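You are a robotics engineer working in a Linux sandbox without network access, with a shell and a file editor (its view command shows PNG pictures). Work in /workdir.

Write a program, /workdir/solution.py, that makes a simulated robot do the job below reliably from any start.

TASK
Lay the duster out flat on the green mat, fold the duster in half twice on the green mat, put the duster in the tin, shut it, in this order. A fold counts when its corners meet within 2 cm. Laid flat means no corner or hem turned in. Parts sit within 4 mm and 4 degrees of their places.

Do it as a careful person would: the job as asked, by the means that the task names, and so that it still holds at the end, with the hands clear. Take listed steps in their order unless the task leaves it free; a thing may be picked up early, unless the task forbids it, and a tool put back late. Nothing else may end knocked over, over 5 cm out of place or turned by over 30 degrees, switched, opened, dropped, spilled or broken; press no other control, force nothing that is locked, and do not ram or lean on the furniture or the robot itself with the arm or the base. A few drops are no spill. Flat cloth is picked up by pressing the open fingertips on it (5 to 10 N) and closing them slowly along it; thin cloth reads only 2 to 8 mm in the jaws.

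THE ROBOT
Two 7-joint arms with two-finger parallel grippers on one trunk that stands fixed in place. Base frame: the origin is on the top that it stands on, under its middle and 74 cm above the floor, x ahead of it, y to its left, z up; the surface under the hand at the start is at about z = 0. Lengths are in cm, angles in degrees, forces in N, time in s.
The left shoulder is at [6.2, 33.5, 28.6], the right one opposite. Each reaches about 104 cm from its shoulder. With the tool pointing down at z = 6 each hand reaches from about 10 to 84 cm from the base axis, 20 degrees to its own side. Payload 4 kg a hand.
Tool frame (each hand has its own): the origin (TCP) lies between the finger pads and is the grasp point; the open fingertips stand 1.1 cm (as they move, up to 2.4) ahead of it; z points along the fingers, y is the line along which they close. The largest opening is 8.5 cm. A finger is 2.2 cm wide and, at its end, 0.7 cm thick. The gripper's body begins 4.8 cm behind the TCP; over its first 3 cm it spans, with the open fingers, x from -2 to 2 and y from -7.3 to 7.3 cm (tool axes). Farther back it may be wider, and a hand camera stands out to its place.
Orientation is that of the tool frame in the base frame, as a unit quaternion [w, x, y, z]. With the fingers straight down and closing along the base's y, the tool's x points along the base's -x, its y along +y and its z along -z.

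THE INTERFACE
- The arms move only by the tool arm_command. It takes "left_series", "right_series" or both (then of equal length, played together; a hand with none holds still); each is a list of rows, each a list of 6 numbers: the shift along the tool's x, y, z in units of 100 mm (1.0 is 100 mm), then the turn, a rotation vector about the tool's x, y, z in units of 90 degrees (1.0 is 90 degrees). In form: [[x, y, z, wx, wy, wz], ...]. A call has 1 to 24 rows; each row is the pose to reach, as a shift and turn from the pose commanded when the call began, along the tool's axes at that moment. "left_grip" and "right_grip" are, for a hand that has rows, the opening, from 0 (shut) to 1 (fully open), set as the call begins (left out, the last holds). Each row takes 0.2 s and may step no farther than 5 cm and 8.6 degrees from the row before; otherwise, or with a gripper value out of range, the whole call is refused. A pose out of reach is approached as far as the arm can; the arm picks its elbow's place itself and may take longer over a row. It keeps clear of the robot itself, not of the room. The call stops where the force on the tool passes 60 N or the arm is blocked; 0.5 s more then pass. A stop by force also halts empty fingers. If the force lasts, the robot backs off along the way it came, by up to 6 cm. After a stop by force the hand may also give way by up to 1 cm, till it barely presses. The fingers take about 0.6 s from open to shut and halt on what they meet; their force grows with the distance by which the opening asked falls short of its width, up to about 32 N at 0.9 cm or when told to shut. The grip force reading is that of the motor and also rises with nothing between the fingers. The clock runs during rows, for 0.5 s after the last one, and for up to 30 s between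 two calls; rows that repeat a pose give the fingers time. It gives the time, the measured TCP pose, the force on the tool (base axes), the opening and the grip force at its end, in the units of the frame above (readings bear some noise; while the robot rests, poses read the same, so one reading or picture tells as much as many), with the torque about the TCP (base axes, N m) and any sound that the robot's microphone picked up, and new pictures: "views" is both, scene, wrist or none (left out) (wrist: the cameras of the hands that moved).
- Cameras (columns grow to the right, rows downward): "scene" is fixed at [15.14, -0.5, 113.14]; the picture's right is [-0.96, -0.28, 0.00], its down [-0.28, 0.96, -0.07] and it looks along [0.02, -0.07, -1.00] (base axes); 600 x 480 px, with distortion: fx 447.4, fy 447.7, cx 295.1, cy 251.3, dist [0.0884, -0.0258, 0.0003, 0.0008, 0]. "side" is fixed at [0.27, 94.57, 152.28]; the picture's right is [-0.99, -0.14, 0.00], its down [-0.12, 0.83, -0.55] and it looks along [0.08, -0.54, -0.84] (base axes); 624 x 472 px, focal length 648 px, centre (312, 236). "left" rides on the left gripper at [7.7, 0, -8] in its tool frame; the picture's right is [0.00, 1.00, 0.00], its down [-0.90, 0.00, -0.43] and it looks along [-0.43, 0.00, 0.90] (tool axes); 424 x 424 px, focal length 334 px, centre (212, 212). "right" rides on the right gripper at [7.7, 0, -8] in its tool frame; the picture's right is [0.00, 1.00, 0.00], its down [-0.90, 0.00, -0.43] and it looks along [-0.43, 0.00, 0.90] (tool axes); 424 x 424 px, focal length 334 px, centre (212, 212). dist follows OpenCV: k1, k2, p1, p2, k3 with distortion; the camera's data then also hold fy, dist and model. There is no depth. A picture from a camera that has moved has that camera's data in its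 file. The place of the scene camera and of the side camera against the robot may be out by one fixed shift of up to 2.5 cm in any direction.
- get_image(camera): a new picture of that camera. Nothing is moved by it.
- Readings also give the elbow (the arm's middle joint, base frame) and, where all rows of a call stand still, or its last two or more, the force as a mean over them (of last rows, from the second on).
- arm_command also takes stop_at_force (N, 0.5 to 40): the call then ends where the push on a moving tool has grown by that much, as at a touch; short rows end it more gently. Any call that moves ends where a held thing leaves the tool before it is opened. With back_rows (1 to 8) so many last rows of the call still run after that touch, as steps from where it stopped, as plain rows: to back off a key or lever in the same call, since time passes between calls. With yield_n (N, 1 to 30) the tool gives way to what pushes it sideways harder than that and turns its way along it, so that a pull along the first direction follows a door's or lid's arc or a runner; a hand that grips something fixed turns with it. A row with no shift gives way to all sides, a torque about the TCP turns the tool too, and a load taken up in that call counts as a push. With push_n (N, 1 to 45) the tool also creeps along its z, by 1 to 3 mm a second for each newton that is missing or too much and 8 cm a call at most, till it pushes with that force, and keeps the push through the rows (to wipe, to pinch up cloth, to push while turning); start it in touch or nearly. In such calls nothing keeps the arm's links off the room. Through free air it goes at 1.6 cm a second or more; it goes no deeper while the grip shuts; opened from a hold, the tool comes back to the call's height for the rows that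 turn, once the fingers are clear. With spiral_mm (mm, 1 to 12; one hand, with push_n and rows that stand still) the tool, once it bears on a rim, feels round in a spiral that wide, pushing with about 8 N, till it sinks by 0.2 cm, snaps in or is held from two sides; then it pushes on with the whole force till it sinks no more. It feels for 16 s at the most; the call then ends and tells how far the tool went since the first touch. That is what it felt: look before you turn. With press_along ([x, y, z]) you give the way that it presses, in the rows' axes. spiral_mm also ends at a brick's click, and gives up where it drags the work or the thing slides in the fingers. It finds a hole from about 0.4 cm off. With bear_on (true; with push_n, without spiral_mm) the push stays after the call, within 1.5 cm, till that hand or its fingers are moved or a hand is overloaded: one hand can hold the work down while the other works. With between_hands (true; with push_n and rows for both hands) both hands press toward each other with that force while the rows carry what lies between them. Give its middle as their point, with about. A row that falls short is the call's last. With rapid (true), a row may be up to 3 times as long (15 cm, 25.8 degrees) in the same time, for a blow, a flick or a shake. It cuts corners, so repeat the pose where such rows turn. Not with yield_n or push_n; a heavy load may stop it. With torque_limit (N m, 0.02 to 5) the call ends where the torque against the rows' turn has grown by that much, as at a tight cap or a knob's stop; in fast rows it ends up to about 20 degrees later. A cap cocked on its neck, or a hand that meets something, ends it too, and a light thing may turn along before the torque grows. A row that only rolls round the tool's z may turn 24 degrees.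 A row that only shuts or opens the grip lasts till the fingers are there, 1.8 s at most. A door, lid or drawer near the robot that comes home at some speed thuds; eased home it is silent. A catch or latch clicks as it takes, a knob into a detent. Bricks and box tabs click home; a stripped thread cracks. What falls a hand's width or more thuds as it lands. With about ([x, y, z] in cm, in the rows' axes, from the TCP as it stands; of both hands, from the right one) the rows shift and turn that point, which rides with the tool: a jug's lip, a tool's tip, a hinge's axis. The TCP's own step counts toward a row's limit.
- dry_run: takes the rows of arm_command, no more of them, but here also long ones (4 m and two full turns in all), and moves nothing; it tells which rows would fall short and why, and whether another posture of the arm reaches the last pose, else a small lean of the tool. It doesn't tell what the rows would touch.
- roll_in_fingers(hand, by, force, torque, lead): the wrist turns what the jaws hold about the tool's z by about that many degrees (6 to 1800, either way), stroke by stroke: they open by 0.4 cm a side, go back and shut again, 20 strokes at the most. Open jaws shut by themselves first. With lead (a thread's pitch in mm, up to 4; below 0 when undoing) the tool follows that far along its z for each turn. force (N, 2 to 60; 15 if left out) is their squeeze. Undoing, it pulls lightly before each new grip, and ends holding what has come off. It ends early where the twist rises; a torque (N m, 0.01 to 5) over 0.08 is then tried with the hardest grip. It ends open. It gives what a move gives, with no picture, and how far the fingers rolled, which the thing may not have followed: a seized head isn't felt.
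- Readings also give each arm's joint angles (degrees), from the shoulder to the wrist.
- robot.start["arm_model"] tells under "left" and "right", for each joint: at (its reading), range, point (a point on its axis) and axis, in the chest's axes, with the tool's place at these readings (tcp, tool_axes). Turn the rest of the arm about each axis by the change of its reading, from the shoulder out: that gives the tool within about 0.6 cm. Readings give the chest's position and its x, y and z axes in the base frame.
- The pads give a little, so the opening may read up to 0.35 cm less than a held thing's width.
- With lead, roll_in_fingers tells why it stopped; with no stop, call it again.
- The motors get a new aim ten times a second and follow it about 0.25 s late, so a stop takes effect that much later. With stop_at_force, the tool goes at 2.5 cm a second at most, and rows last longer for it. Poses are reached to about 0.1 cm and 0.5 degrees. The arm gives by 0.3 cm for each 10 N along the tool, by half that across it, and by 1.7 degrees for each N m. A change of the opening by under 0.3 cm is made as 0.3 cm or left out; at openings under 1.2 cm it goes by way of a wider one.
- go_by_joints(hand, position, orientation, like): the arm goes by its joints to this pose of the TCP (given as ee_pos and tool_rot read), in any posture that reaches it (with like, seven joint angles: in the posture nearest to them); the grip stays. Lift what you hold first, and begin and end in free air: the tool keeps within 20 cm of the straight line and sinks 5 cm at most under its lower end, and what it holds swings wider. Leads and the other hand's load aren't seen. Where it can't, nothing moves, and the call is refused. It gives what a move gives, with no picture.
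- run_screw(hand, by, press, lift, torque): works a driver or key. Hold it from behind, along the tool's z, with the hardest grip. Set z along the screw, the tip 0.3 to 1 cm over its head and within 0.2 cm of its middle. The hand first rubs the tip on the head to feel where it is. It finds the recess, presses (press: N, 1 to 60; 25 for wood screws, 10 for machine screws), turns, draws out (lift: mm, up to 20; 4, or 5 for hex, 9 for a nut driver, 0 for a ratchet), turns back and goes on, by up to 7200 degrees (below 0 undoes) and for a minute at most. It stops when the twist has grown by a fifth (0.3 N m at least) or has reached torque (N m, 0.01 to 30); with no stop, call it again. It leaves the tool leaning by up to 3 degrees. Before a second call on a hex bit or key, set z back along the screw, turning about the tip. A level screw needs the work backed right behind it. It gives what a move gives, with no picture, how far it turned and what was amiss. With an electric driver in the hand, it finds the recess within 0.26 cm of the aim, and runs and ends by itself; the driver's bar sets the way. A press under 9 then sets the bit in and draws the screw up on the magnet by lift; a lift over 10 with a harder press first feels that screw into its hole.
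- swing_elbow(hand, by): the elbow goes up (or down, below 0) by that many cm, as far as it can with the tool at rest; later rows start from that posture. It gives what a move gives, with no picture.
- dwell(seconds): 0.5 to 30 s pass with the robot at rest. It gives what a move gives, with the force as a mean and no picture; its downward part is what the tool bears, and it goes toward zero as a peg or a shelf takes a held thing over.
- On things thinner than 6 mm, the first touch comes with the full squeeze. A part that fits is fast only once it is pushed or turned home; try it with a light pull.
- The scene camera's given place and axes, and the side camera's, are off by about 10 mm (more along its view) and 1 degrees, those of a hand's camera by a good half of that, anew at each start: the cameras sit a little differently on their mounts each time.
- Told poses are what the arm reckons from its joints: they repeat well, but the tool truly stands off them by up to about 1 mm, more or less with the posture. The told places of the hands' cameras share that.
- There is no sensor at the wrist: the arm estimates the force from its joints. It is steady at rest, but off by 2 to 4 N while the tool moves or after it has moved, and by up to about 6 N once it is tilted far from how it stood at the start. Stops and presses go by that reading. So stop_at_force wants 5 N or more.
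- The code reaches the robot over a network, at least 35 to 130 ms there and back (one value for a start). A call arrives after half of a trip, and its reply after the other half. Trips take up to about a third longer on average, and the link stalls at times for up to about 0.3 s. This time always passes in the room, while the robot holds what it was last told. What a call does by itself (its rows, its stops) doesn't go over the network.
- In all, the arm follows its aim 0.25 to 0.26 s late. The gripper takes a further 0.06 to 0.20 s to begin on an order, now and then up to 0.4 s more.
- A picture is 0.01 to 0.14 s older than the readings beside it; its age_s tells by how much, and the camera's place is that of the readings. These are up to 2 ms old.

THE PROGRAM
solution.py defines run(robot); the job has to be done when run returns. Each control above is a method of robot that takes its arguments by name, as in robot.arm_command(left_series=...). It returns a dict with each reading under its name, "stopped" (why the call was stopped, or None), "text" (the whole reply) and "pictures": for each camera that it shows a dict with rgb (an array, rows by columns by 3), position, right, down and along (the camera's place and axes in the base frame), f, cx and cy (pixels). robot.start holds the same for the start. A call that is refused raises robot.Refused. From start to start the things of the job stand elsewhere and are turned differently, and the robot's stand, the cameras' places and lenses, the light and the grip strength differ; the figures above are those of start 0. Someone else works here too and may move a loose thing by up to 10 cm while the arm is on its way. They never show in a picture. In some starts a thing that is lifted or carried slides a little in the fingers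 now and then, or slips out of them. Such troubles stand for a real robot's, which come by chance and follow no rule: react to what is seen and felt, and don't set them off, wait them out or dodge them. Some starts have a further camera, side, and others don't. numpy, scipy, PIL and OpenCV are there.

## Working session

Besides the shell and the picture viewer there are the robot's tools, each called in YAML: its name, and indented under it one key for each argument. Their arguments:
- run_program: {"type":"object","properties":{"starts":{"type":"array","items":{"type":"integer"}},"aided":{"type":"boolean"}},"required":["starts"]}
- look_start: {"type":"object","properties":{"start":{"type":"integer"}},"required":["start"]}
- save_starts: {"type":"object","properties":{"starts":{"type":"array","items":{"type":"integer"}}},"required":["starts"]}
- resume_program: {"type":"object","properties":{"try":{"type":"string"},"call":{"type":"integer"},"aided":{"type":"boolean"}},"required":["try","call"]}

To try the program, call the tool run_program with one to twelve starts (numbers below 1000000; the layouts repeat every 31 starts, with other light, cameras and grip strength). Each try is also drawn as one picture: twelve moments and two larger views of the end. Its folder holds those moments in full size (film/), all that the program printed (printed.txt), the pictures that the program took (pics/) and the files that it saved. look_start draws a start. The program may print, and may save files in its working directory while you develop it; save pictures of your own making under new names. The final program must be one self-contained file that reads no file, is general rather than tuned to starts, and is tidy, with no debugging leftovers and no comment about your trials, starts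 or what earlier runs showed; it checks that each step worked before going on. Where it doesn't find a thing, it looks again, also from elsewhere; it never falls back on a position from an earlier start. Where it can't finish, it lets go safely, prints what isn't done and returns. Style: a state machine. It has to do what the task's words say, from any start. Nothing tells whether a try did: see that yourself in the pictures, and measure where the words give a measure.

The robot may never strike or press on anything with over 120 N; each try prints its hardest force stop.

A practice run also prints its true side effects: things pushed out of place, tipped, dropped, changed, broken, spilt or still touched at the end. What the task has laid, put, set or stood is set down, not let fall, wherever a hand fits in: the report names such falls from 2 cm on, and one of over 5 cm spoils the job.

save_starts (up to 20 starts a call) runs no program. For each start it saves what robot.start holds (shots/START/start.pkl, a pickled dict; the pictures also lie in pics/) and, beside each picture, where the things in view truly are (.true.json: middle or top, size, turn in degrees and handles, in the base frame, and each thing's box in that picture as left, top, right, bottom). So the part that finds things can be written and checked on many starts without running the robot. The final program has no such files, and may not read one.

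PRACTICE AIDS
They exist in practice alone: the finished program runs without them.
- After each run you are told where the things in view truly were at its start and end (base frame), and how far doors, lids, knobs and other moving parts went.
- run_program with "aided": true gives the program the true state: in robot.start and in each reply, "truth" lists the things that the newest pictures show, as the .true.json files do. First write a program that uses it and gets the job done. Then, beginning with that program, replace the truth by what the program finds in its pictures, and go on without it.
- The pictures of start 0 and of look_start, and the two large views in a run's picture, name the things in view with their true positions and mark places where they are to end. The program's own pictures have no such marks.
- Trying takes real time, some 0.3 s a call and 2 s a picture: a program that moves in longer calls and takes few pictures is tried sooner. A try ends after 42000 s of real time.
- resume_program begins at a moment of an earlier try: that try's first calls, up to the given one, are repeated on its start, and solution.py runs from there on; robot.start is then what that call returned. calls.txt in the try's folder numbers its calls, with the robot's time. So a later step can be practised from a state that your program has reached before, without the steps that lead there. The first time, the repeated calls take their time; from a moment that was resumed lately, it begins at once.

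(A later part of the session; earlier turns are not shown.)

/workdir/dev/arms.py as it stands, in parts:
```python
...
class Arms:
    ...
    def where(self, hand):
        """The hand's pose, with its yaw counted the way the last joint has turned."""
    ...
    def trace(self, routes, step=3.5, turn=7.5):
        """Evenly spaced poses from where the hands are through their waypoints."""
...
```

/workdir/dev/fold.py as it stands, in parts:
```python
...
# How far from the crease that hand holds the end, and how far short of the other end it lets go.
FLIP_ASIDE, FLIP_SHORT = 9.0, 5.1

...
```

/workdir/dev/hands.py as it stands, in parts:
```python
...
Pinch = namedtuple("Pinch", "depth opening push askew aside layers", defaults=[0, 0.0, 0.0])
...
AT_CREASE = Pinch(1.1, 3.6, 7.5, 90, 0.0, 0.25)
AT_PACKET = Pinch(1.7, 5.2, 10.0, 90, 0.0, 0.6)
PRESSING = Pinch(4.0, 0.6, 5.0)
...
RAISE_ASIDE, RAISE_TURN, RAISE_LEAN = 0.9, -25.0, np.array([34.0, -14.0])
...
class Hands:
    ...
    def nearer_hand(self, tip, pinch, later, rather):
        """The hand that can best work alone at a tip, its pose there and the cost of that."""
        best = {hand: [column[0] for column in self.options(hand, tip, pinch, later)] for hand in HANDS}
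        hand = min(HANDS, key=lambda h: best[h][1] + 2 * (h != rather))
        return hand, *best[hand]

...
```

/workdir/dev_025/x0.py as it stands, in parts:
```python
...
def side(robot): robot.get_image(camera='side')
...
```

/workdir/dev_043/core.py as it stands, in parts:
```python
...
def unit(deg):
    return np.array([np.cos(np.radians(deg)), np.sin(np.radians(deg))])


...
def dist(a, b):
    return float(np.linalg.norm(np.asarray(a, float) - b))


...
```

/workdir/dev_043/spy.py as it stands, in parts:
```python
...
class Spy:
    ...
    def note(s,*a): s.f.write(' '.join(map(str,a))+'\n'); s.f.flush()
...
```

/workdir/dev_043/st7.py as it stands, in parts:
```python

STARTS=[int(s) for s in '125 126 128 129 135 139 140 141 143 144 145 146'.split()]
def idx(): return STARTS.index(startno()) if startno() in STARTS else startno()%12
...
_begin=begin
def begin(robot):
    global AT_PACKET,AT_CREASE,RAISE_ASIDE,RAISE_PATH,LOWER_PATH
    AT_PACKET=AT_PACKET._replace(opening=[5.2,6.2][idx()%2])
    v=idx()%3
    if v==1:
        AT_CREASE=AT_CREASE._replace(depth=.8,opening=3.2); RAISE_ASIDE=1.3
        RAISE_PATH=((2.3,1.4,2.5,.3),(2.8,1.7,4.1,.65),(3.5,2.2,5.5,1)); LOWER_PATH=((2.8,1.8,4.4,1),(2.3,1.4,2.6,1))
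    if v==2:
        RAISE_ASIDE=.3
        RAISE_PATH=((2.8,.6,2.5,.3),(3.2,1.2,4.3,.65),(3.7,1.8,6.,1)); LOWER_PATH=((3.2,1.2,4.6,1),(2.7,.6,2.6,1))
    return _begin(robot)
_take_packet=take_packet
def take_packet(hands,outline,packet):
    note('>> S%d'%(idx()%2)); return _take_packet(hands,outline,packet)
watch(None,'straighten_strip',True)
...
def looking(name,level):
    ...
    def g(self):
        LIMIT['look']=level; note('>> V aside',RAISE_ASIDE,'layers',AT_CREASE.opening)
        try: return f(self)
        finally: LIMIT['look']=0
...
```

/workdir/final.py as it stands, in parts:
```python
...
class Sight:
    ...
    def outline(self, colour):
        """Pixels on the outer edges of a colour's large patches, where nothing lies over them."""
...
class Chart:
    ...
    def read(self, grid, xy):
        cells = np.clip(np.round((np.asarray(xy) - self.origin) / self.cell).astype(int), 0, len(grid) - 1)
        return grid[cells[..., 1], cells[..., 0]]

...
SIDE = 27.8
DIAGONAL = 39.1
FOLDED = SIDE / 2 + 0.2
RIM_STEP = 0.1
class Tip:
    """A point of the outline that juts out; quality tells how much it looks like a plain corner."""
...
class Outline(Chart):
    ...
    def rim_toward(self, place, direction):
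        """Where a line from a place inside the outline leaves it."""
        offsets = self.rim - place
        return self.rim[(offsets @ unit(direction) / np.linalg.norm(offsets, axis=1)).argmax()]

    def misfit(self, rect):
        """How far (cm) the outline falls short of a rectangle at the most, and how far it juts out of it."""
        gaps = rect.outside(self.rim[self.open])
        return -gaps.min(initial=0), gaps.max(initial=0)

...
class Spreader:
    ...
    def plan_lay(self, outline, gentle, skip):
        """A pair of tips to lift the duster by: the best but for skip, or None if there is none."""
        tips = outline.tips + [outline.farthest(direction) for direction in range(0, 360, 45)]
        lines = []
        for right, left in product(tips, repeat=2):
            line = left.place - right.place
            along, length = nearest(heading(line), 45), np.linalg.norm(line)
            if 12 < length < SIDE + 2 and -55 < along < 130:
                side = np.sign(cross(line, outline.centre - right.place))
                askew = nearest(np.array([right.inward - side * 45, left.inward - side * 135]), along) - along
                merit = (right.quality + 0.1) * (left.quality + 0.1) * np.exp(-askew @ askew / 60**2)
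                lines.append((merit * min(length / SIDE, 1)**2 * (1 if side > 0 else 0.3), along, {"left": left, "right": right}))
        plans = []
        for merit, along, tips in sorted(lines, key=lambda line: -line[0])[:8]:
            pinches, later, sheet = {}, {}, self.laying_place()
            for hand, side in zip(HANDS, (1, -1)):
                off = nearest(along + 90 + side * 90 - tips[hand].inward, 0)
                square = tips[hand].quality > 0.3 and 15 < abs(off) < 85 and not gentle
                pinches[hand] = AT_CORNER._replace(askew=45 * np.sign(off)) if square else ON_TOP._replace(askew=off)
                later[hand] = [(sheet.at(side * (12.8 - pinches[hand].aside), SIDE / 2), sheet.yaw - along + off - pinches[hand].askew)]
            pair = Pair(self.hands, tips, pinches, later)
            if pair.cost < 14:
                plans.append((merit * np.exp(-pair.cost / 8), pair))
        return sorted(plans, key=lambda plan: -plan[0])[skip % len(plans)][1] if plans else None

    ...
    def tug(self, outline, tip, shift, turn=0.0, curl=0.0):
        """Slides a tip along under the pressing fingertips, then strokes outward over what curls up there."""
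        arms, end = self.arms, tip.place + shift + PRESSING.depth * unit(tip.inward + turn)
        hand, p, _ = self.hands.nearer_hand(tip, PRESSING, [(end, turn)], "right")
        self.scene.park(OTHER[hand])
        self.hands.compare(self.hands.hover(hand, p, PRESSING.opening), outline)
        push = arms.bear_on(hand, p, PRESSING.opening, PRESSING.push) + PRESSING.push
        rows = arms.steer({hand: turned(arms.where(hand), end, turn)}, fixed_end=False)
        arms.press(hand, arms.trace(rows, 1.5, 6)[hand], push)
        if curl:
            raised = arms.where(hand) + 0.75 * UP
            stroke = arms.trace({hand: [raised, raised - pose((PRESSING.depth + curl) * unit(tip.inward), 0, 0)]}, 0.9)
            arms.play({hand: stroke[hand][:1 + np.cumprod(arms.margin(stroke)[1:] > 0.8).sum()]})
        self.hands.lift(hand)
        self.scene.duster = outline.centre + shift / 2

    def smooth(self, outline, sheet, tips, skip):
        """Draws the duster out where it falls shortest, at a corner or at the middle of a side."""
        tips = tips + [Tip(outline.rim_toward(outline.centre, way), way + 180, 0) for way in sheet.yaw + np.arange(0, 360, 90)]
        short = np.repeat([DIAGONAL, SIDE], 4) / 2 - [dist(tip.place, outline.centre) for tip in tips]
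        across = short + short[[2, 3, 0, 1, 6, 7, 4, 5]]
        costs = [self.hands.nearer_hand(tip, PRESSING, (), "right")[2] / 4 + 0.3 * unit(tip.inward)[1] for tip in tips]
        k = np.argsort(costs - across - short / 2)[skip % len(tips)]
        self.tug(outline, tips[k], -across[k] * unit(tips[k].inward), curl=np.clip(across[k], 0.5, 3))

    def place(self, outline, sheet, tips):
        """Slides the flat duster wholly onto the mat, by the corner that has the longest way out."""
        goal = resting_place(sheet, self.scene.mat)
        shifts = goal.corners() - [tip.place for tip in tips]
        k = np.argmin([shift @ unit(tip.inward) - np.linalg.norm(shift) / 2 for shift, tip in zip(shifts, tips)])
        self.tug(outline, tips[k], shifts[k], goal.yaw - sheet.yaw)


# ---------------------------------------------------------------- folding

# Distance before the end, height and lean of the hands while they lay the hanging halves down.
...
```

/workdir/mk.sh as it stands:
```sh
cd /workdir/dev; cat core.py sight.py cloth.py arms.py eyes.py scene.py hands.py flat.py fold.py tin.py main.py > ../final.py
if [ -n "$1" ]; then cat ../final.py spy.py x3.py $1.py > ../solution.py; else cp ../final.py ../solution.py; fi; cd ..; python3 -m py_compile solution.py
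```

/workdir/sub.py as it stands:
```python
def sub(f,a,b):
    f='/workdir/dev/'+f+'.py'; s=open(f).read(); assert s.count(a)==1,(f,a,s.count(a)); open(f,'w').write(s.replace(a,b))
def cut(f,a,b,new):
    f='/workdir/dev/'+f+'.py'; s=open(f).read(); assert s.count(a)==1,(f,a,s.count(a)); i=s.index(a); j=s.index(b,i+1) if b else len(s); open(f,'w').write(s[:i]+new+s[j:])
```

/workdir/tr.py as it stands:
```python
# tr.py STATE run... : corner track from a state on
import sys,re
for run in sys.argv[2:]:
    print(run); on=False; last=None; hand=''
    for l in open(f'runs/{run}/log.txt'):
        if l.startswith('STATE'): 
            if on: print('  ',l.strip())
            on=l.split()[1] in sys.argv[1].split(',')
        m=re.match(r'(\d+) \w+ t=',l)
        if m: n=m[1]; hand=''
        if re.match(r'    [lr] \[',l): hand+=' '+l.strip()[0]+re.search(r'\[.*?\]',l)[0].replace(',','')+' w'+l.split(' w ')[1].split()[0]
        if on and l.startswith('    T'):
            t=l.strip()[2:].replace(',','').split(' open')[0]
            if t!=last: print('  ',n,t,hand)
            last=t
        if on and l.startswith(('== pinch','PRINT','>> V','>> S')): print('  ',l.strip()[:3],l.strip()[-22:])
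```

```bash
cd /workdir && python3 tr.py spread 040_start139 | awk '$1>=197 && $1<=400' | cut -c1-150 | sed -n '1,60p'
```

```text
   210 [[45.5 28.1 0.1] [24.6 13.1 0.5] [12.0 29.2 0.3] [31.6 41.6 1.5]] top 2.9  l[35.1 23.17 13.58] w4.0
   219 [[44.7 28.4 2.7] [24.5 13.1 4.6] [11.8 29.8 0.3] [33.8 39.2 1.3]] top 6.5  l[39.72 26.11 7.21] w0.2 r[26.74 16.81 7.39] w0.2
   220 [[41.1 4.3 31.6] [16.7 -2.4 33.4] [19.1 -1.4 8.7] [38.0 2.6 10.4]] top 35.5  l[35.81 4.32 36.39] w0.2 r[20.05 0.37 36.23] w0.2
   222 [[42.2 -6.7 27.7] [16.7 -13.4 29.6] [18.9 -12.5 4.8] [39.0 -6.0 6.2]] top 31.3  l[36.78 -6.62 32.15] w0.2 r[20.14 -10.63 32.27] w0.2
   224 [[34.6 25.2 0.3] [8.8 17.8 1.7] [17.3 -3.8 0.5] [37.7 8.2 0.1]] top 3.2  l[29.17 24.23 4.32] w0.2 r[12.53 20.42 4.2] w0.2
   225 [[34.0 26.7 1.9] [7.3 21.2 1.5] [17.3 -3.7 0.5] [37.7 8.2 0.1]] top 2.7  l[29.17 24.24 4.33] w2.32 r[12.48 20.42 4.3] w2.32
   226 [[32.8 30.9 3.1] [6.7 23.6 1.2] [16.5 -1.7 0.7] [37.2 9.9 0.1]] top 3.1  l[28.41 28.96 3.09] w2.36 r[12.36 24.61 3.27] w2.36
   227 [[31.7 33.9 0.6] [6.7 23.6 1.2] [16.5 -1.7 0.7] [37.2 10.0 0.1]] top 1.6  l[28.36 28.96 12.89] w2.32 r[12.61 24.63 12.68] w2.32
   240 [[41.9 29.8 0.5] [16.0 20.7 1.1] [24.9 -4.6 0.7] [46.2 5.9 0.1]] top 1.5  r[30.08 12.72 37.77] w8.48
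   253 [[32.9 34.7 0.8] [7.8 23.9 1.2] [17.9 -0.4 0.7] [38.8 11.0 0.1]] top 1.6  r[26.74 16.05 37.77] w8.51
   267 [[33.1 34.5 0.8] [7.8 23.9 1.2] [17.9 -0.4 0.7] [38.7 11.2 0.1]] top 1.6  r[39.01 5.03 13.68] w3.6
   279 [[33.1 34.5 0.8] [7.8 23.9 1.2] [18.1 -0.5 0.8] [38.5 11.1 0.1]] top 1.6  r[39.0 5.18 13.63] w3.6
   294 [[33.1 34.5 0.8] [7.8 23.9 1.2] [18.2 -0.5 0.8] [38.2 10.9 0.1]] top 1.6  r[27.88 12.63 37.88] w8.51
   304 [[29.9 35.5 0.8] [4.2 25.5 1.2] [14.9 0.5 0.7] [35.4 12.3 0.1]] top 1.5  r[18.04 17.85 37.82] w8.48
   314 [[32.5 34.4 0.8] [7.4 24.0 1.2] [17.6 -0.6 0.9] [38.5 10.8 0.1]] top 1.6  r[28.46 16.22 37.85] w8.51
   325 [[30.3 35.0 0.8] [4.4 25.5 1.2] [14.8 0.4 0.7] [35.5 11.9 0.1]] top 1.5  r[18.23 17.44 37.83] w8.51
   335 [[37.8 31.9 0.6] [12.2 22.1 1.2] [22.4 -2.9 0.8] [42.9 8.4 0.1]] top 1.6  r[28.0 14.83 37.84] w8.51
   346 [[35.2 33.1 0.8] [9.4 23.5 1.2] [19.6 -1.6 0.7] [40.2 9.7 0.1]] top 1.5  r[23.08 16.56 37.72] w8.51
   360 [[34.4 33.7 0.6] [9.8 23.5 2.3] [18.4 -0.8 0.7] [39.6 9.8 0.1]] top 2.7  l[28.59 29.69 13.65] w4.0
   369 [[32.7 33.7 4.4] [10.8 23.8 6.4] [19.1 -0.4 0.6] [39.1 12.5 0.1]] top 6.5  l[30.15 30.61 7.22] w0.2 r[15.53 24.47 7.25] w0.16
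   370 [[38.7 7.2 33.9] [16.0 1.5 34.3] [17.3 -2.3 7.6] [37.2 4.8 10.0]] top 35.4  l[35.93 4.18 36.23] w0.2 r[20.04 0.2 36.29] w0.16
   372 [[40.3 -3.3 30.4] [15.4 -9.6 30.3] [17.4 -12.9 3.5] [40.5 -4.7 6.1]] top 31.3  l[37.32 -6.36 32.19] w0.2 r[19.6 -10.74 32.28] w0.16
   374 [[33.0 27.5 1.6] [7.6 20.1 2.2] [15.2 -5.7 0.5] [37.6 4.2 0.1]] top 3.4  l[29.87 24.65 4.1] w0.2 r[12.01 20.37 4.41] w0.16
   375 [[33.1 28.3 0.9] [7.3 20.4 1.0] [15.2 -5.7 0.5] [37.6 4.2 0.1]] top 1.4  l[29.86 24.64 4.22] w2.32 r[12.0 20.39 4.42] w2.29
   376 [[32.9 29.2 0.3] [6.7 22.3 0.6] [16.0 -3.6 0.4] [37.6 7.5 0.1]] top 1.5  l[28.7 29.49 2.99] w2.36 r[11.55 24.55 3.22] w2.32
   377 [[32.9 29.2 0.3] [6.8 22.2 0.9] [16.0 -3.7 0.4] [37.6 7.6 0.1]] top 1.5  l[28.77 29.51 12.95] w2.32 r[11.8 24.53 12.77] w2.29
   391 [[42.7 26.6 0.7] [16.8 17.8 1.0] [26.5 -7.7 0.6] [47.5 3.3 0.1]] top 1.3  r[29.77 10.36 37.84] w8.51
```

```bash
cd /workdir && cat c.py; ls runs/040_start139/r*.pkl | sed 's/.*\/r//;s/.pkl//' | awk '$1>=197' | tr '\n' ' '
```

```text
# c.py cols size run n[cam] ... : crop of the scene picture round the duster (or raw wrist with l/r/w)
import sys;from ld import *
cols,H=int(sys.argv[1]),int(sys.argv[2]);ims=[];C=dict(l='left',r='right',s='scene',d='side')
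for a in sys.argv[3:]:
    if '_' in a: run=a;continue
    n=int(a.rstrip('lrsdw')); d=ld(run,n); P=d['pictures']
    for c in a.lstrip('0123456789') or 's':
        name=C.get(c) or [k for k in P if k in('left','right')][0]
        if name not in P: ims.append(np.zeros((H,H,3),np.uint8)); continue
        p=P[name]; im=p['rgb'][:,:,::-1]
        if c in 'sd':
            t=[t for t in d['truth'] if t['name']=='duster']; x=np.array(t[0]['centre'] if t else [24,15,0])-p['position']; v=np.array([p['right'],p['down'],p['along']])@x
            u=(int(p['cx']+p['f']*v[0]/v[2]),int(p['cy']+p['f']*v[1]/v[2])); im=cv2.getRectSubPix(np.ascontiguousarray(im),(150,150),u)
        im=np.uint8(255*(cv2.resize(im,(H,H),interpolation=cv2.INTER_AREA if H<im.shape[0] else cv2.INTER_CUBIC)/255.)**.8)
        cv2.putText(im,f'{run[:3]}.{run[9:]} {n}{c}',(3,14),0,.5,(0,0,255),1);ims.append(im)
while len(ims)%cols: ims.append(0*ims[0])
cv2.imwrite('/workdir/m.png',np.vstack([np.hstack(ims[i:i+cols]) for i in range(0,len(ims),cols)]))
197 199 210 219 220 222 224 225 226 227 230 232 240 243 245 253 255 267 279 294 296 304 306 314 317 325 327 335 338 346 348 360 369 370 372 374 375 376 377 380 383 391 394 396 404 406 408 419 428 429 431 433 434 435 436 
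```

```bash
cd /workdir && python3 - <<'E'
from sub import *
sub('cloth','''    def misfit(self, rect):''','''    def between(self, a, b):
        """The length of the rim between two places on it, the shorter way round."""
        steps = abs(np.subtract(*(np.linalg.norm(self.rim - place, axis=1).argmin() for place in (a, b))))
        return min(steps, len(self.rim) - steps) * RIM_STEP

    def misfit(self, rect):''')
sub('flat','''                lines.append((merit * min(length / SIDE, 1)**2 * (1 if side > 0 else 0.3), along, {"left": left, "right": right}))
''','''                whole_hem = 0.15 + np.exp(-((outline.between(right.place, left.place) - HEM) / 2.2)**2)
                merit *= whole_hem * min(length / SIDE, 1)**2 * (1 if side > 0 else 0.4)
                lines.append((merit, along, {"left": left, "right": right}))
''')
sub('cloth','DIAGONAL = 39.1\n','HEM, DIAGONAL = 27.3, 39.1\n')
cut('flat','    def smooth(self','    def place(self','''    def smooth(self, outline, sheet, tips, skip):
        """Draws the duster out where it falls shortest, at a corner or at the middle of a side.

        A ridge or a curl is drawn out at its own end. What is tucked under unrolls when the other end is drawn away.
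        """
        plain = np.array([tip.quality for tip in tips])
        plain = np.r_[plain, (plain + np.roll(plain, 1)) / 2]
        tips = tips + [Tip(outline.rim_toward(outline.centre, way), way + 180, 0) for way in sheet.yaw + np.arange(0, 360, 90)]
        short = np.repeat([DIAGONAL, SIDE], 4) / 2 - [dist(tip.place, outline.centre) for tip in tips]
        opposite = [2, 3, 0, 1, 6, 7, 4, 5]
        across = short + short[opposite]
        tucked = (across > 2.8) & (np.minimum(plain, plain[opposite]) < 0.5)
        costs = [self.hands.nearer_hand(tip, PRESSING, (), "right")[2] / 4 + 0.3 * unit(tip.inward)[1] for tip in tips]
        k = np.argsort(costs - across - np.where(tucked, 2 * plain, short / 2))[skip % len(tips)]
        unrolling = tucked[k] and plain[k] > plain[opposite[k]]
        pull, curl = (across[k] + 1.5, 0) if unrolling else (across[k], np.clip(across[k], 0.5, 3))
        self.tug(outline, tips[k], -pull * unit(tips[k].inward), curl=curl)

''')
sub('flat','arms.trace(rows, 1.5, 6)[hand]','arms.trace(rows, 0.9, 6)[hand]')
E
grep -n "def corners" -A4 dev/core.py; sed -n 1,126p dev/scene.py
```

```text
183:    def corners(self):
184-        return np.array([self.at(*(self.size / 2 * s)) for s in ((1, 1), (-1, 1), (-1, -1), (1, -1))])
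185-
186-    def rim(self, count=3):
187-        """Points round the outline, so many to a side."""


# ---------------------------------------------------------------- the things

PARK = {"left": pose((20, 62), 31, 60), "right": pose((46, -36), 24, 0)}
ROOM = [Rect((115, 0), 0, (100, 400), 200), Rect((0, -111), 0, (400, 100), 200), Rect((50, 92), 0, (28, 100), 32)]
SEARCH = np.array([(36, -20), (42, 4), (30, -40), (18, -14), (24, 18)], float)
TIN_SIDE, TIN_HEIGHT, TIN_WALL = 18.6, 5.0, 0.5
LID_HEIGHT = 1.5


class Scene:
    """Finds the things and keeps where they were last seen."""

    def __init__(self, arms, eyes):
        self.arms, self.eyes = arms, eyes
        self.mat = self.tin = self.lid = self.duster = None
        self.mind()

    def mind(self, *boxes):
        """Sets which boxes the arms keep clear of, besides the room."""
        self.arms.boxes = ROOM + list(boxes)

    def park(self, hand):
        if dist(self.arms.where(hand)[:3], PARK[hand][:3]) > 2:
            self.arms.travel(hand, unwound(hand, PARK[hand]))

    def overview(self, colour, least):
        """A colour's largest patch on the work top, from the fixed camera, if need be with the arms aside."""
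        for aside in ((), HANDS):
            for hand in aside:
                self.park(hand)
            chart = Chart([self.eyes.snap("scene")], colour, (25, -10), 48, 0.5).keep_largest(2.0)
            if chart.area > least:
                return chart
        return None

    def find_mat(self):
        """Finds the mat, and by it how the hand cameras sit on their mounts."""
        seen = self.overview("green", 700)
        if seen is None:
            raise Trouble("the mat is not in sight")
        rough = bounding(seen.rim, 0.2)
        corner = max(rough.corners(), key=lambda c: c[0] - c[1])
        near = corner + (rough.centre - corner) * 0.35
        views = {"left": ((near, 32, 8, -140), (near, 26, 8, 50), (rough.centre, 56, 18, -40)),
                 "right": ((rough.centre, 56, 18, 70), (near, 26, 8, -30), (near, 32, 8, 170))}
        sights = []
        for hand, places in views.items():
            self.park(OTHER[hand])
            sights += [(hand, self.eyes.look(hand, *place)) for place in places]
        wide = Chart([sights[2][1], sights[3][1]], "green", rough.centre, 35, 0.4).keep_largest(1.5)
        if wide.area < 700:
            raise Trouble("the mat is not in sight")
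        mat, fixes = calibrate(sights, bounding(wide.rim, 0.2))
        self.mat = mat.facing(0)
        self.eyes.fixes.update(fixes)

    def find_boxes(self):
        """Finds the tin and its lid, from as many places as that takes."""
        self.park("left")
        sights = []
        for place in SEARCH:
            sights.append(self.eyes.look("right", place, 62, 20))
            found = {knob: square for square, knob in find_squares(sights, TIN_SIDE, (30, -15), 45, 0.45)}
            if len(found) == 2:
                self.tin, self.lid = fit_box(sights, found[False], TIN_HEIGHT)[0], fit_box(sights, found[True], LID_HEIGHT)[0]
                return self.mind(self.tin, self.lid)
        raise Trouble("the tin and its lid are not both in sight")

    def measure(self, box):
        """Looks closely at a box that was seen before, and follows it if it has been moved."""
        self.park("left")
        for turn in (None, None, 120):
            sight = self.eyes.look("right", box.centre, 32 + box.top, 12, turn and self.arms.where("right")[3] + turn)
            before = box.centre
            if self.follow(box, [sight]) > 0.6 and dist(box.centre, before) < 4:
                return sight
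        self.find_boxes()
        raise Trouble("the tin or its lid was not where it had been")

    def find_knob(self):
        """The place of the lid's knob, however the lid lies, as seen from straight above."""
        self.park("left")
        for place in ((self.tin.centre + self.lid.centre) / 2, self.tin.centre, self.lid.centre, *SEARCH):
            for height, reach in ((56, 28), (32, 9)):
                place = place if place is None else knob_in(self.eyes.look("right", place, height, reach / 2), place, reach)
            if place is not None:
                return place
        raise Trouble("the lid is not in sight")

    @staticmethod
    def follow(box, sights):
        """Fits a box's place to sights; gives the share of its outline that they bear out."""
        guesses = [box] + [square for square, _ in find_squares(sights, TIN_SIDE, box.centre, 13, 0.15)[:1]]
        fit, share = max((fit_box(sights, guess, box.top) for guess in guesses), key=lambda f: f[1])
        if share > 0.25:
            box.centre, box.yaw = fit.centre, nearest(fit.yaw, box.yaw, 90)
        return share

    def find_duster(self):
        """The duster's outline, from as many places as it takes to see nearly all of it."""
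        if self.duster is None:
            seen = self.overview("yellow", 40)
            self.duster = SEARCH[0] if seen is None else seen.rim.mean(0)
        hand = "left" if self.duster[1] < -8 and self.duster[0] < 25 else "right"
        self.park(OTHER[hand])
        sights, places = [], list(SEARCH)
        while len(sights) < 3 and places:
            yaw = self.arms.where(hand)[3] + 110 if sights else None
            sights.append(self.eyes.look(hand, self.duster, 48, 16, yaw))
            outline = Outline(sights, self.duster, 30)
            if outline.area < 60:
                sights, self.duster = [], places.pop(0)
                continue
            self.duster = outline.centre
            if outline.open.mean() > 0.95:
                break
        if not sights:
            self.duster = None
            raise Trouble("the duster is not in sight")
        return outline

    def support(self, xy):
        """The height of what cloth lies on at a place."""
        return self.lid.top if self.lid.outside(xy) < 1 else 0.0
```

```bash
cd /workdir && python3 tr.py stow 042_start140 042_start128 042_start126 042_start129 042_start141 | cut -c1-150
```

```text
042_start140
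   178 [[18.1 29.7 0.5] [18.7 31.1 0.3] [18.0 28.1 0.4] [18.2 28.9 0.3]] top 3.6  r[19.44 21.45 37.57] w8.51
   >>  >> S0
   191 [[18.1 29.4 0.4] [18.6 31.0 0.3] [18.0 28.1 0.4] [18.2 28.9 0.3]] top 4.1  r[24.78 19.56 2.86] w0.53
   192 [[18.1 29.4 0.5] [18.6 31.0 0.3] [18.0 28.1 0.4] [18.2 28.9 0.3]] top 4.2  r[24.77 19.57 3.23] w0.53
   ==  0 10.00 88.70] -> True
   193 [[18.3 26.5 9.7] [18.1 25.1 8.0] [16.5 23.5 11.0] [18.8 22.5 6.6]] top 21.6  r[24.77 22.86 21.31] w0.49
   194 [[29.5 -9.5 9.4] [29.8 -11.1 8.0] [28.9 -13.3 11.1] [31.8 -13.3 6.4]] top 21.5  r[36.75 -9.93 21.24] w0.49
   195 [[30.0 -8.4 9.3] [30.1 -9.8 7.8] [28.7 -12.1 10.9] [31.7 -13.1 6.4]] top 21.5  r[36.75 -9.94 21.23] w0.49
   196 [[26.6 2.7 5.4] [26.6 1.4 3.9] [25.1 -1.1 7.0] [28.0 -1.3 2.4]] top 17.5  r[33.27 0.52 17.28] w0.49
   197 [[28.8 -11.8 0.7] [28.8 -10.2 0.5] [28.7 -13.9 0.7] [29.6 -8.8 0.7]] top 4.3  r[39.02 -16.32 3.81] w0.49
   198 [[28.8 -11.6 0.6] [28.8 -10.1 0.5] [28.7 -13.8 0.7] [29.5 -8.8 0.7]] top 3.8  r[39.37 -17.44 4.02] w2.87
   STATE check_tin after call 199 t 411.0
042_start128
   188 [[16.9 28.9 0.7] [18.4 30.6 0.3] [18.1 28.1 0.6] [18.3 28.9 0.3]] top 2.7  r[20.7 19.36 37.87] w8.52
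   >>  >> S0
   201 [[16.5 28.7 0.8] [18.0 30.8 0.3] [17.9 28.3 0.5] [18.3 28.7 0.3]] top 3.4  r[24.46 19.57 2.89] w0.44
   202 [[16.3 28.3 0.8] [17.8 30.4 0.3] [17.8 27.9 0.5] [18.2 28.5 0.3]] top 3.7  r[24.56 19.4 3.28] w0.44
   ==  0 10.00 92.25] -> True
   203 [[16.5 23.9 10.2] [17.9 23.4 7.9] [16.7 23.0 11.0] [18.8 21.4 8.1]] top 21.8  r[24.4 22.69 21.4] w0.4
   204 [[32.2 -15.8 10.0] [33.5 -15.4 7.8] [32.8 -16.6 11.1] [35.5 -16.4 8.0]] top 21.6  r[39.23 -12.13 21.32] w0.4
   205 [[32.5 -16.1 10.0] [33.9 -15.7 7.8] [33.0 -16.8 11.1] [36.1 -17.0 8.1]] top 21.6  r[39.24 -12.1 21.3] w0.4
   206 [[24.5 -7.2 6.2] [25.9 -6.9 3.9] [25.2 -8.3 7.2] [27.4 -7.4 4.0]] top 17.6  r[31.89 -3.66 17.28] w0.4
   207 [[32.4 -17.0 0.8] [32.1 -15.0 0.6] [33.6 -18.6 0.5] [33.3 -14.8 0.5]] top 4.2  r[43.77 -17.01 3.9] w0.4
   208 [[32.5 -17.1 0.8] [32.2 -15.1 0.6] [33.6 -18.7 0.5] [33.4 -15.0 0.5]] top 4.1  r[44.55 -17.92 4.2] w2.8
   STATE check_tin after call 209 t 453.6
042_start126
   187 [[16.8 28.6 0.9] [17.8 29.8 0.5] [17.4 28.4 0.8] [17.4 29.0 0.6]] top 2.5  r[18.68 20.99 37.77] w8.51
   >>  >> S1
   202 [[17.0 29.1 0.8] [17.8 30.4 0.4] [17.3 28.9 0.7] [17.4 29.0 0.5]] top 3.5  r[23.93 19.73 2.96] w0.36
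   203 [[17.0 29.2 0.8] [17.8 30.5 0.3] [17.3 28.9 0.7] [17.4 29.0 0.5]] top 3.7  r[23.97 19.79 3.38] w0.36
   ==  0 10.00 89.78] -> True
   204 [[17.0 29.2 0.8] [17.8 30.5 0.3] [17.3 28.9 0.6] [17.4 29.0 0.5]] top 3.5  r[23.98 19.81 3.4] w6.23
   207 [[17.0 29.2 0.8] [17.8 30.5 0.3] [17.4 28.9 0.7] [17.4 29.0 0.5]] top 3.3  r[18.92 17.13 13.74] w6.84
   221 [[17.1 29.3 0.7] [17.8 30.6 0.3] [17.3 29.0 0.6] [17.3 28.9 0.4]] top 4.9  r[23.9 22.1 2.93] w0.61
   222 [[17.2 29.1 0.8] [17.8 30.5 0.3] [17.3 29.0 0.6] [17.3 28.9 0.4]] top 5.1  r[23.96 21.99 3.17] w0.44
   ==  0 10.00 89.78] -> True
   223 [[17.6 26.5 12.0] [18.4 26.2 10.2] [17.9 25.5 11.6] [18.3 24.8 11.3]] top 23.4  r[24.01 25.23 21.36] w0.44
   224 [[34.0 -8.7 11.9] [35.0 -9.0 10.0] [34.8 -10.1 11.4] [35.5 -10.5 11.0]] top 23.2  r[40.75 -8.46 21.12] w0.44
   225 [[34.1 -9.0 11.8] [35.0 -8.8 10.0] [34.7 -9.7 11.4] [35.5 -10.3 10.9]] top 23.2  r[40.75 -8.42 21.09] w0.44
   226 [[29.8 1.6 8.1] [30.8 1.8 6.2] [30.5 1.0 7.6] [31.2 0.4 7.2]] top 19.4  r[36.43 2.4 17.37] w0.44
   227 [[34.6 -10.9 0.6] [34.7 -9.4 0.5] [35.1 -11.2 0.5] [36.1 -12.3 0.5]] top 5.9  r[43.18 -14.18 3.82] w0.44
   228 [[34.6 -11.3 0.6] [34.7 -9.8 0.5] [35.1 -11.6 0.5] [36.2 -12.7 0.5]] top 6.2  r[43.59 -15.33 4.09] w2.83
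   STATE check_tin after call 229 t 467.6
042_start129
   177 [[17.8 29.7 0.4] [18.0 30.6 0.3] [17.7 28.4 0.5] [17.6 28.7 0.3]] top 2.0  r[23.02 18.18 37.88] w8.51
   >>  >> S1
   192 [[17.7 29.7 0.4] [18.1 31.1 0.3] [17.8 28.9 0.4] [17.6 28.8 0.3]] top 3.0  r[24.58 20.24 2.89] w0.81
   193 [[17.7 29.8 0.4] [18.1 31.3 0.3] [17.8 29.1 0.4] [17.6 28.8 0.3]] top 3.5  r[24.51 20.3 3.26] w0.53
   ==  0 10.00 89.75] -> True
   194 [[17.8 24.6 9.4] [18.5 24.0 7.6] [17.6 23.2 9.6] [18.0 22.8 9.0]] top 21.6  r[24.53 23.54 21.36] w0.53
   195 [[39.6 -2.4 9.4] [40.3 -3.2 7.5] [39.3 -3.5 9.5] [39.6 -4.0 8.9]] top 21.5  r[45.99 -4.77 21.33] w0.53
   196 [[39.7 -2.2 9.4] [40.3 -3.0 7.5] [39.3 -3.5 9.5] [39.5 -4.0 8.9]] top 21.6  r[45.96 -4.72 21.34] w0.53
   197 [[42.7 10.1 5.3] [43.3 9.3 3.5] [42.2 8.4 5.4] [42.4 8.0 4.8]] top 17.4  r[48.76 6.7 17.19] w0.53
   198 [[39.0 -1.8 0.6] [39.7 -0.7 0.5] [38.6 -2.9 0.6] [38.8 -2.8 0.5]] top 4.5  r[44.6 -10.72 4.04] w0.53
   199 [[39.1 -1.6 0.6] [39.8 -0.5 0.5] [38.6 -2.8 0.6] [38.8 -2.6 0.5]] top 4.1  r[44.27 -11.89 4.19] w2.91
   STATE check_tin after call 200 t 445.6
042_start141
   188 [[17.4 29.5 0.7] [18.4 30.3 0.3] [17.7 28.6 0.5] [17.8 29.0 0.3]] top 2.3  r[28.06 19.27 37.87] w8.51
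   >>  >> S1
   203 [[17.5 30.0 0.6] [18.4 31.1 0.3] [17.8 29.3 0.5] [17.8 29.0 0.3]] top 3.4  r[24.63 20.51 3.2] w0.7
   204 [[17.5 30.0 0.6] [18.4 31.1 0.3] [17.8 29.3 0.5] [17.8 29.0 0.3]] top 4.0  r[24.59 20.48 3.75] w0.67
   ==  0 10.00 89.50] -> True
   205 [[18.2 26.1 9.4] [19.6 25.4 7.2] [18.4 25.5 9.2] [19.2 24.2 8.3]] top 21.6  r[24.67 23.63 21.37] w0.59
   206 [[29.5 -7.9 9.2] [31.1 -8.3 7.1] [29.9 -8.3 9.1] [30.8 -9.6 8.2]] top 21.4  r[36.45 -8.52 21.21] w0.59
   207 [[29.6 -7.1 9.2] [31.2 -7.4 7.1] [29.8 -7.6 9.1] [30.9 -8.6 8.2]] top 21.4  r[36.41 -8.47 21.21] w0.59
   208 [[27.8 4.9 5.5] [29.4 4.7 3.3] [28.1 4.3 5.4] [29.1 3.3 4.4]] top 17.6  r[34.77 3.06 17.37] w0.59
   209 [[28.9 -7.3 0.6] [30.0 -5.6 0.5] [29.2 -8.4 0.7] [29.5 -8.1 0.5]] top 4.6  r[37.22 -14.65 3.85] w0.59
   210 [[29.0 -7.4 0.6] [30.1 -5.7 0.5] [29.3 -8.6 0.7] [29.5 -8.2 0.5]] top 3.6  r[37.41 -15.88 4.15] w3.0
   STATE check_tin after call 211 t 456.1
```

```bash
cd /workdir && python3 - <<'E'
from sub import *
sub('fold','FLIP_ASIDE, FLIP_SHORT = 9.0, 5.1','FLIP_ASIDE, FLIP_SHORT = 9.0, 4.8')
sub('hands','AT_PACKET = Pinch(1.7, 5.2,','AT_PACKET = Pinch(1.7, 5.7,')
s=open('dev/st7.py').read()
i=s.index('    global AT_PACKET'); j=s.index('    return _begin(robot)')
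s=s[:i]+'''    global AT_PACKET,FLIP_ASIDE
    AT_PACKET=AT_PACKET._replace(push=[10.,15.][idx()//2%2])
    FLIP_ASIDE=[7.8,9.0][idx()%2]
'''+s[j:]
s=s.replace("note('>> S%d'%(idx()%2))","note('>> S%d'%(idx()//2%2))").replace("note('>> V aside',RAISE_ASIDE,'layers',AT_CREASE.opening)","note('>> V aside',FLIP_ASIDE,'layers',FLIP_SHORT)")
s=s.replace("'125 126 128 129 135 139 140 141 143 144 145 146'","'155 157 158 160 161 162 163 165 167 169 173 181'")
open('dev/st9.py','w').write(s)
E
sh mk.sh st9; cat ff.sh; for n in 0 1; do V=2 python3 dev/fake.py $n 24.7 15 0 14 27.8 2>&1 | tail -12 | cut -c1-200; done; sh ff.sh 2 2>&1 | tail -12 | cut -c1-200
```

```text
for n in "$@"; do (V=1 timeout 550 python3 dev/fake.py $n 2>&1 | grep -v '^[0-9]' | sed 's/^STATE //' | cut -c1-150 | uniq | tail -22 | tr '\n' ';' > /tmp/f$n.txt) & done; wait; for n in "$@"; do echo "[$n] $(cat /tmp/f$n.txt)"; done
69 5 -1.2 [('r', [42, -18, 3, -36, 0, 0], -1.2, 22)]
69 6 -1.2 [('r', [41, -17, 3, -36, 0, 0], -1.2, 21)]
69 7 -1.2 [('r', [40, -16, 3, -36, 0, 0], -1.2, 21)]
69 8 0.1 [('r', [40, -15, 3, -36, 0, 0], 0.1, 21)]
70 0 0.1 [('r', [40, -15, 3, -36, 0, 0], 0.1, 21)]
70 1 0.1 [('r', [40, -15, 3, -36, 0, 0], 0.1, 20)]
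70 2 0.1 [('r', [40, -15, 2, -36, 0, 0], 0.1, 19)]
70 3 0.1 [('r', [40, -15, 2, -36, 0, 0], 0.1, 18)]
71 0 -1.3 [('r', [40, -15, 2, -36, 0, 0], -1.3, 19)]
71 1 -1.3 [('r', [40, -15, 2, -36, 0, 0], -1.3, 19)]
STATE stow 72 113.2
sim 152 cpu 8
67 3 -0.7 [('r', [45, -6, 4, 90, 0, 0], -0.7, 32)]
67 4 -1.3 [('r', [45, -6, 3, 90, 0, 0], -1.3, 31)]
67 5 -1.3 [('r', [45, -6, 2, 90, 0, 0], -1.3, 30)]
68 0 -1.3 [('r', [45, -6, 2, 90, 0, 0], -1.3, 30)]
68 1 -1.3 [('r', [45, -6, 2, 90, 0, 0], -1.3, 30)]
69 0 -1.2 [('r', [45, -6, 3, 90, 0, 0], -1.2, 31)]
69 1 -1.2 [('r', [43, -7, 3, 92, 0, 0], -1.2, 30)]
69 2 -0.6 [('r', [42, -7, 3, 94, 0, 0], -0.6, 28)]
71 0 -1.3 [('r', [35, -8, 2, 104, 0, 0], -1.3, 19)]
71 1 -1.3 [('r', [35, -8, 2, 104, 0, 0], -1.3, 19)]
STATE stow 72 113.4
sim 153 cpu 8
[2] find_things 0 0;make_room 22 31.4;make_room 31 44.8;spread 33 47.4;spread 52 75.4;spread 89 136.0;spread 102 153.4;fold_once 108 165.8;fold_twice 135 214.8;check_folds 171 268.8;put_back 173 271.8
```

```bash
cd /workdir && for n in 0 1; do V=2 python3 dev/fake.py $n 24.7 15 0 14 27.8 2>&1 | awk '/STATE put_back/{exit} {print}' | awk '/STATE fold_twice/{p=1} p' | cut -c1-170 | head -30; done
```

```text
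STATE fold_twice 31 45.2
49 5 0.4 [('r', [25, 7, 3, 38, 17, -44], 3.9, 11)]
50 0 0.3 [('l', [30, 5, 6, -25, 14, 34], 7.2, 11), ('r', [25, 7, 3, 35, 17, -44], 3.9, 10)]
50 1 0.4 [('l', [30, 5, 5, -25, 14, 34], 6.9, 12), ('r', [25, 7, 3, 32, 17, -44], 3.9, 10)]
50 2 0.4 [('l', [30, 5, 5, -25, 14, 34], 6.6, 12), ('r', [25, 7, 3, 29, 17, -44], 3.9, 10)]
50 5 0.5 [('l', [30, 4, 4, -25, 14, 34], 5.7, 12), ('r', [24, 7, 3, 19, 17, -44], 4.0, 10)]
50 6 0.3 [('l', [30, 4, 4, -25, 14, 34], 5.3, 12), ('r', [24, 7, 3, 16, 17, -44], 3.9, 9)]
50 7 0.2 [('l', [30, 4, 3, -25, 14, 34], 4.9, 13), ('r', [24, 7, 3, 13, 17, -44], 3.9, 9)]
50 8 0.1 [('l', [31, 4, 3, -25, 14, 34], 4.5, 13), ('r', [24, 8, 3, 9, 17, -44], 3.9, 9)]
50 9 0.0 [('l', [31, 4, 3, -25, 14, 34], 4.1, 13), ('r', [24, 8, 3, 6, 17, -44], 3.9, 8)]
51 0 0.2 [('r', [24, 6, 3, 6, 17, -44], 3.4, 8)]
51 1 0.2 [('r', [24, 6, 3, 6, 17, -44], 3.4, 8)]
51 2 0.2 [('r', [24, 6, 3, 6, 17, -44], 3.4, 8)]
STATE fold_twice 31 45.0
49 5 0.4 [('r', [25, 7, 3, 38, 17, -44], 3.9, 10)]
50 0 0.4 [('l', [30, 5, 6, -25, 14, 34], 7.2, 11), ('r', [25, 7, 3, 35, 17, -44], 3.9, 10)]
```

```bash
cd /workdir && sed -i 's/FLIP_ASIDE=\[7.8,9.0\]/FLIP_ASIDE=[8.0,9.0]/' dev/st9.py && sh mk.sh st9
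```

```text
(no output)
```

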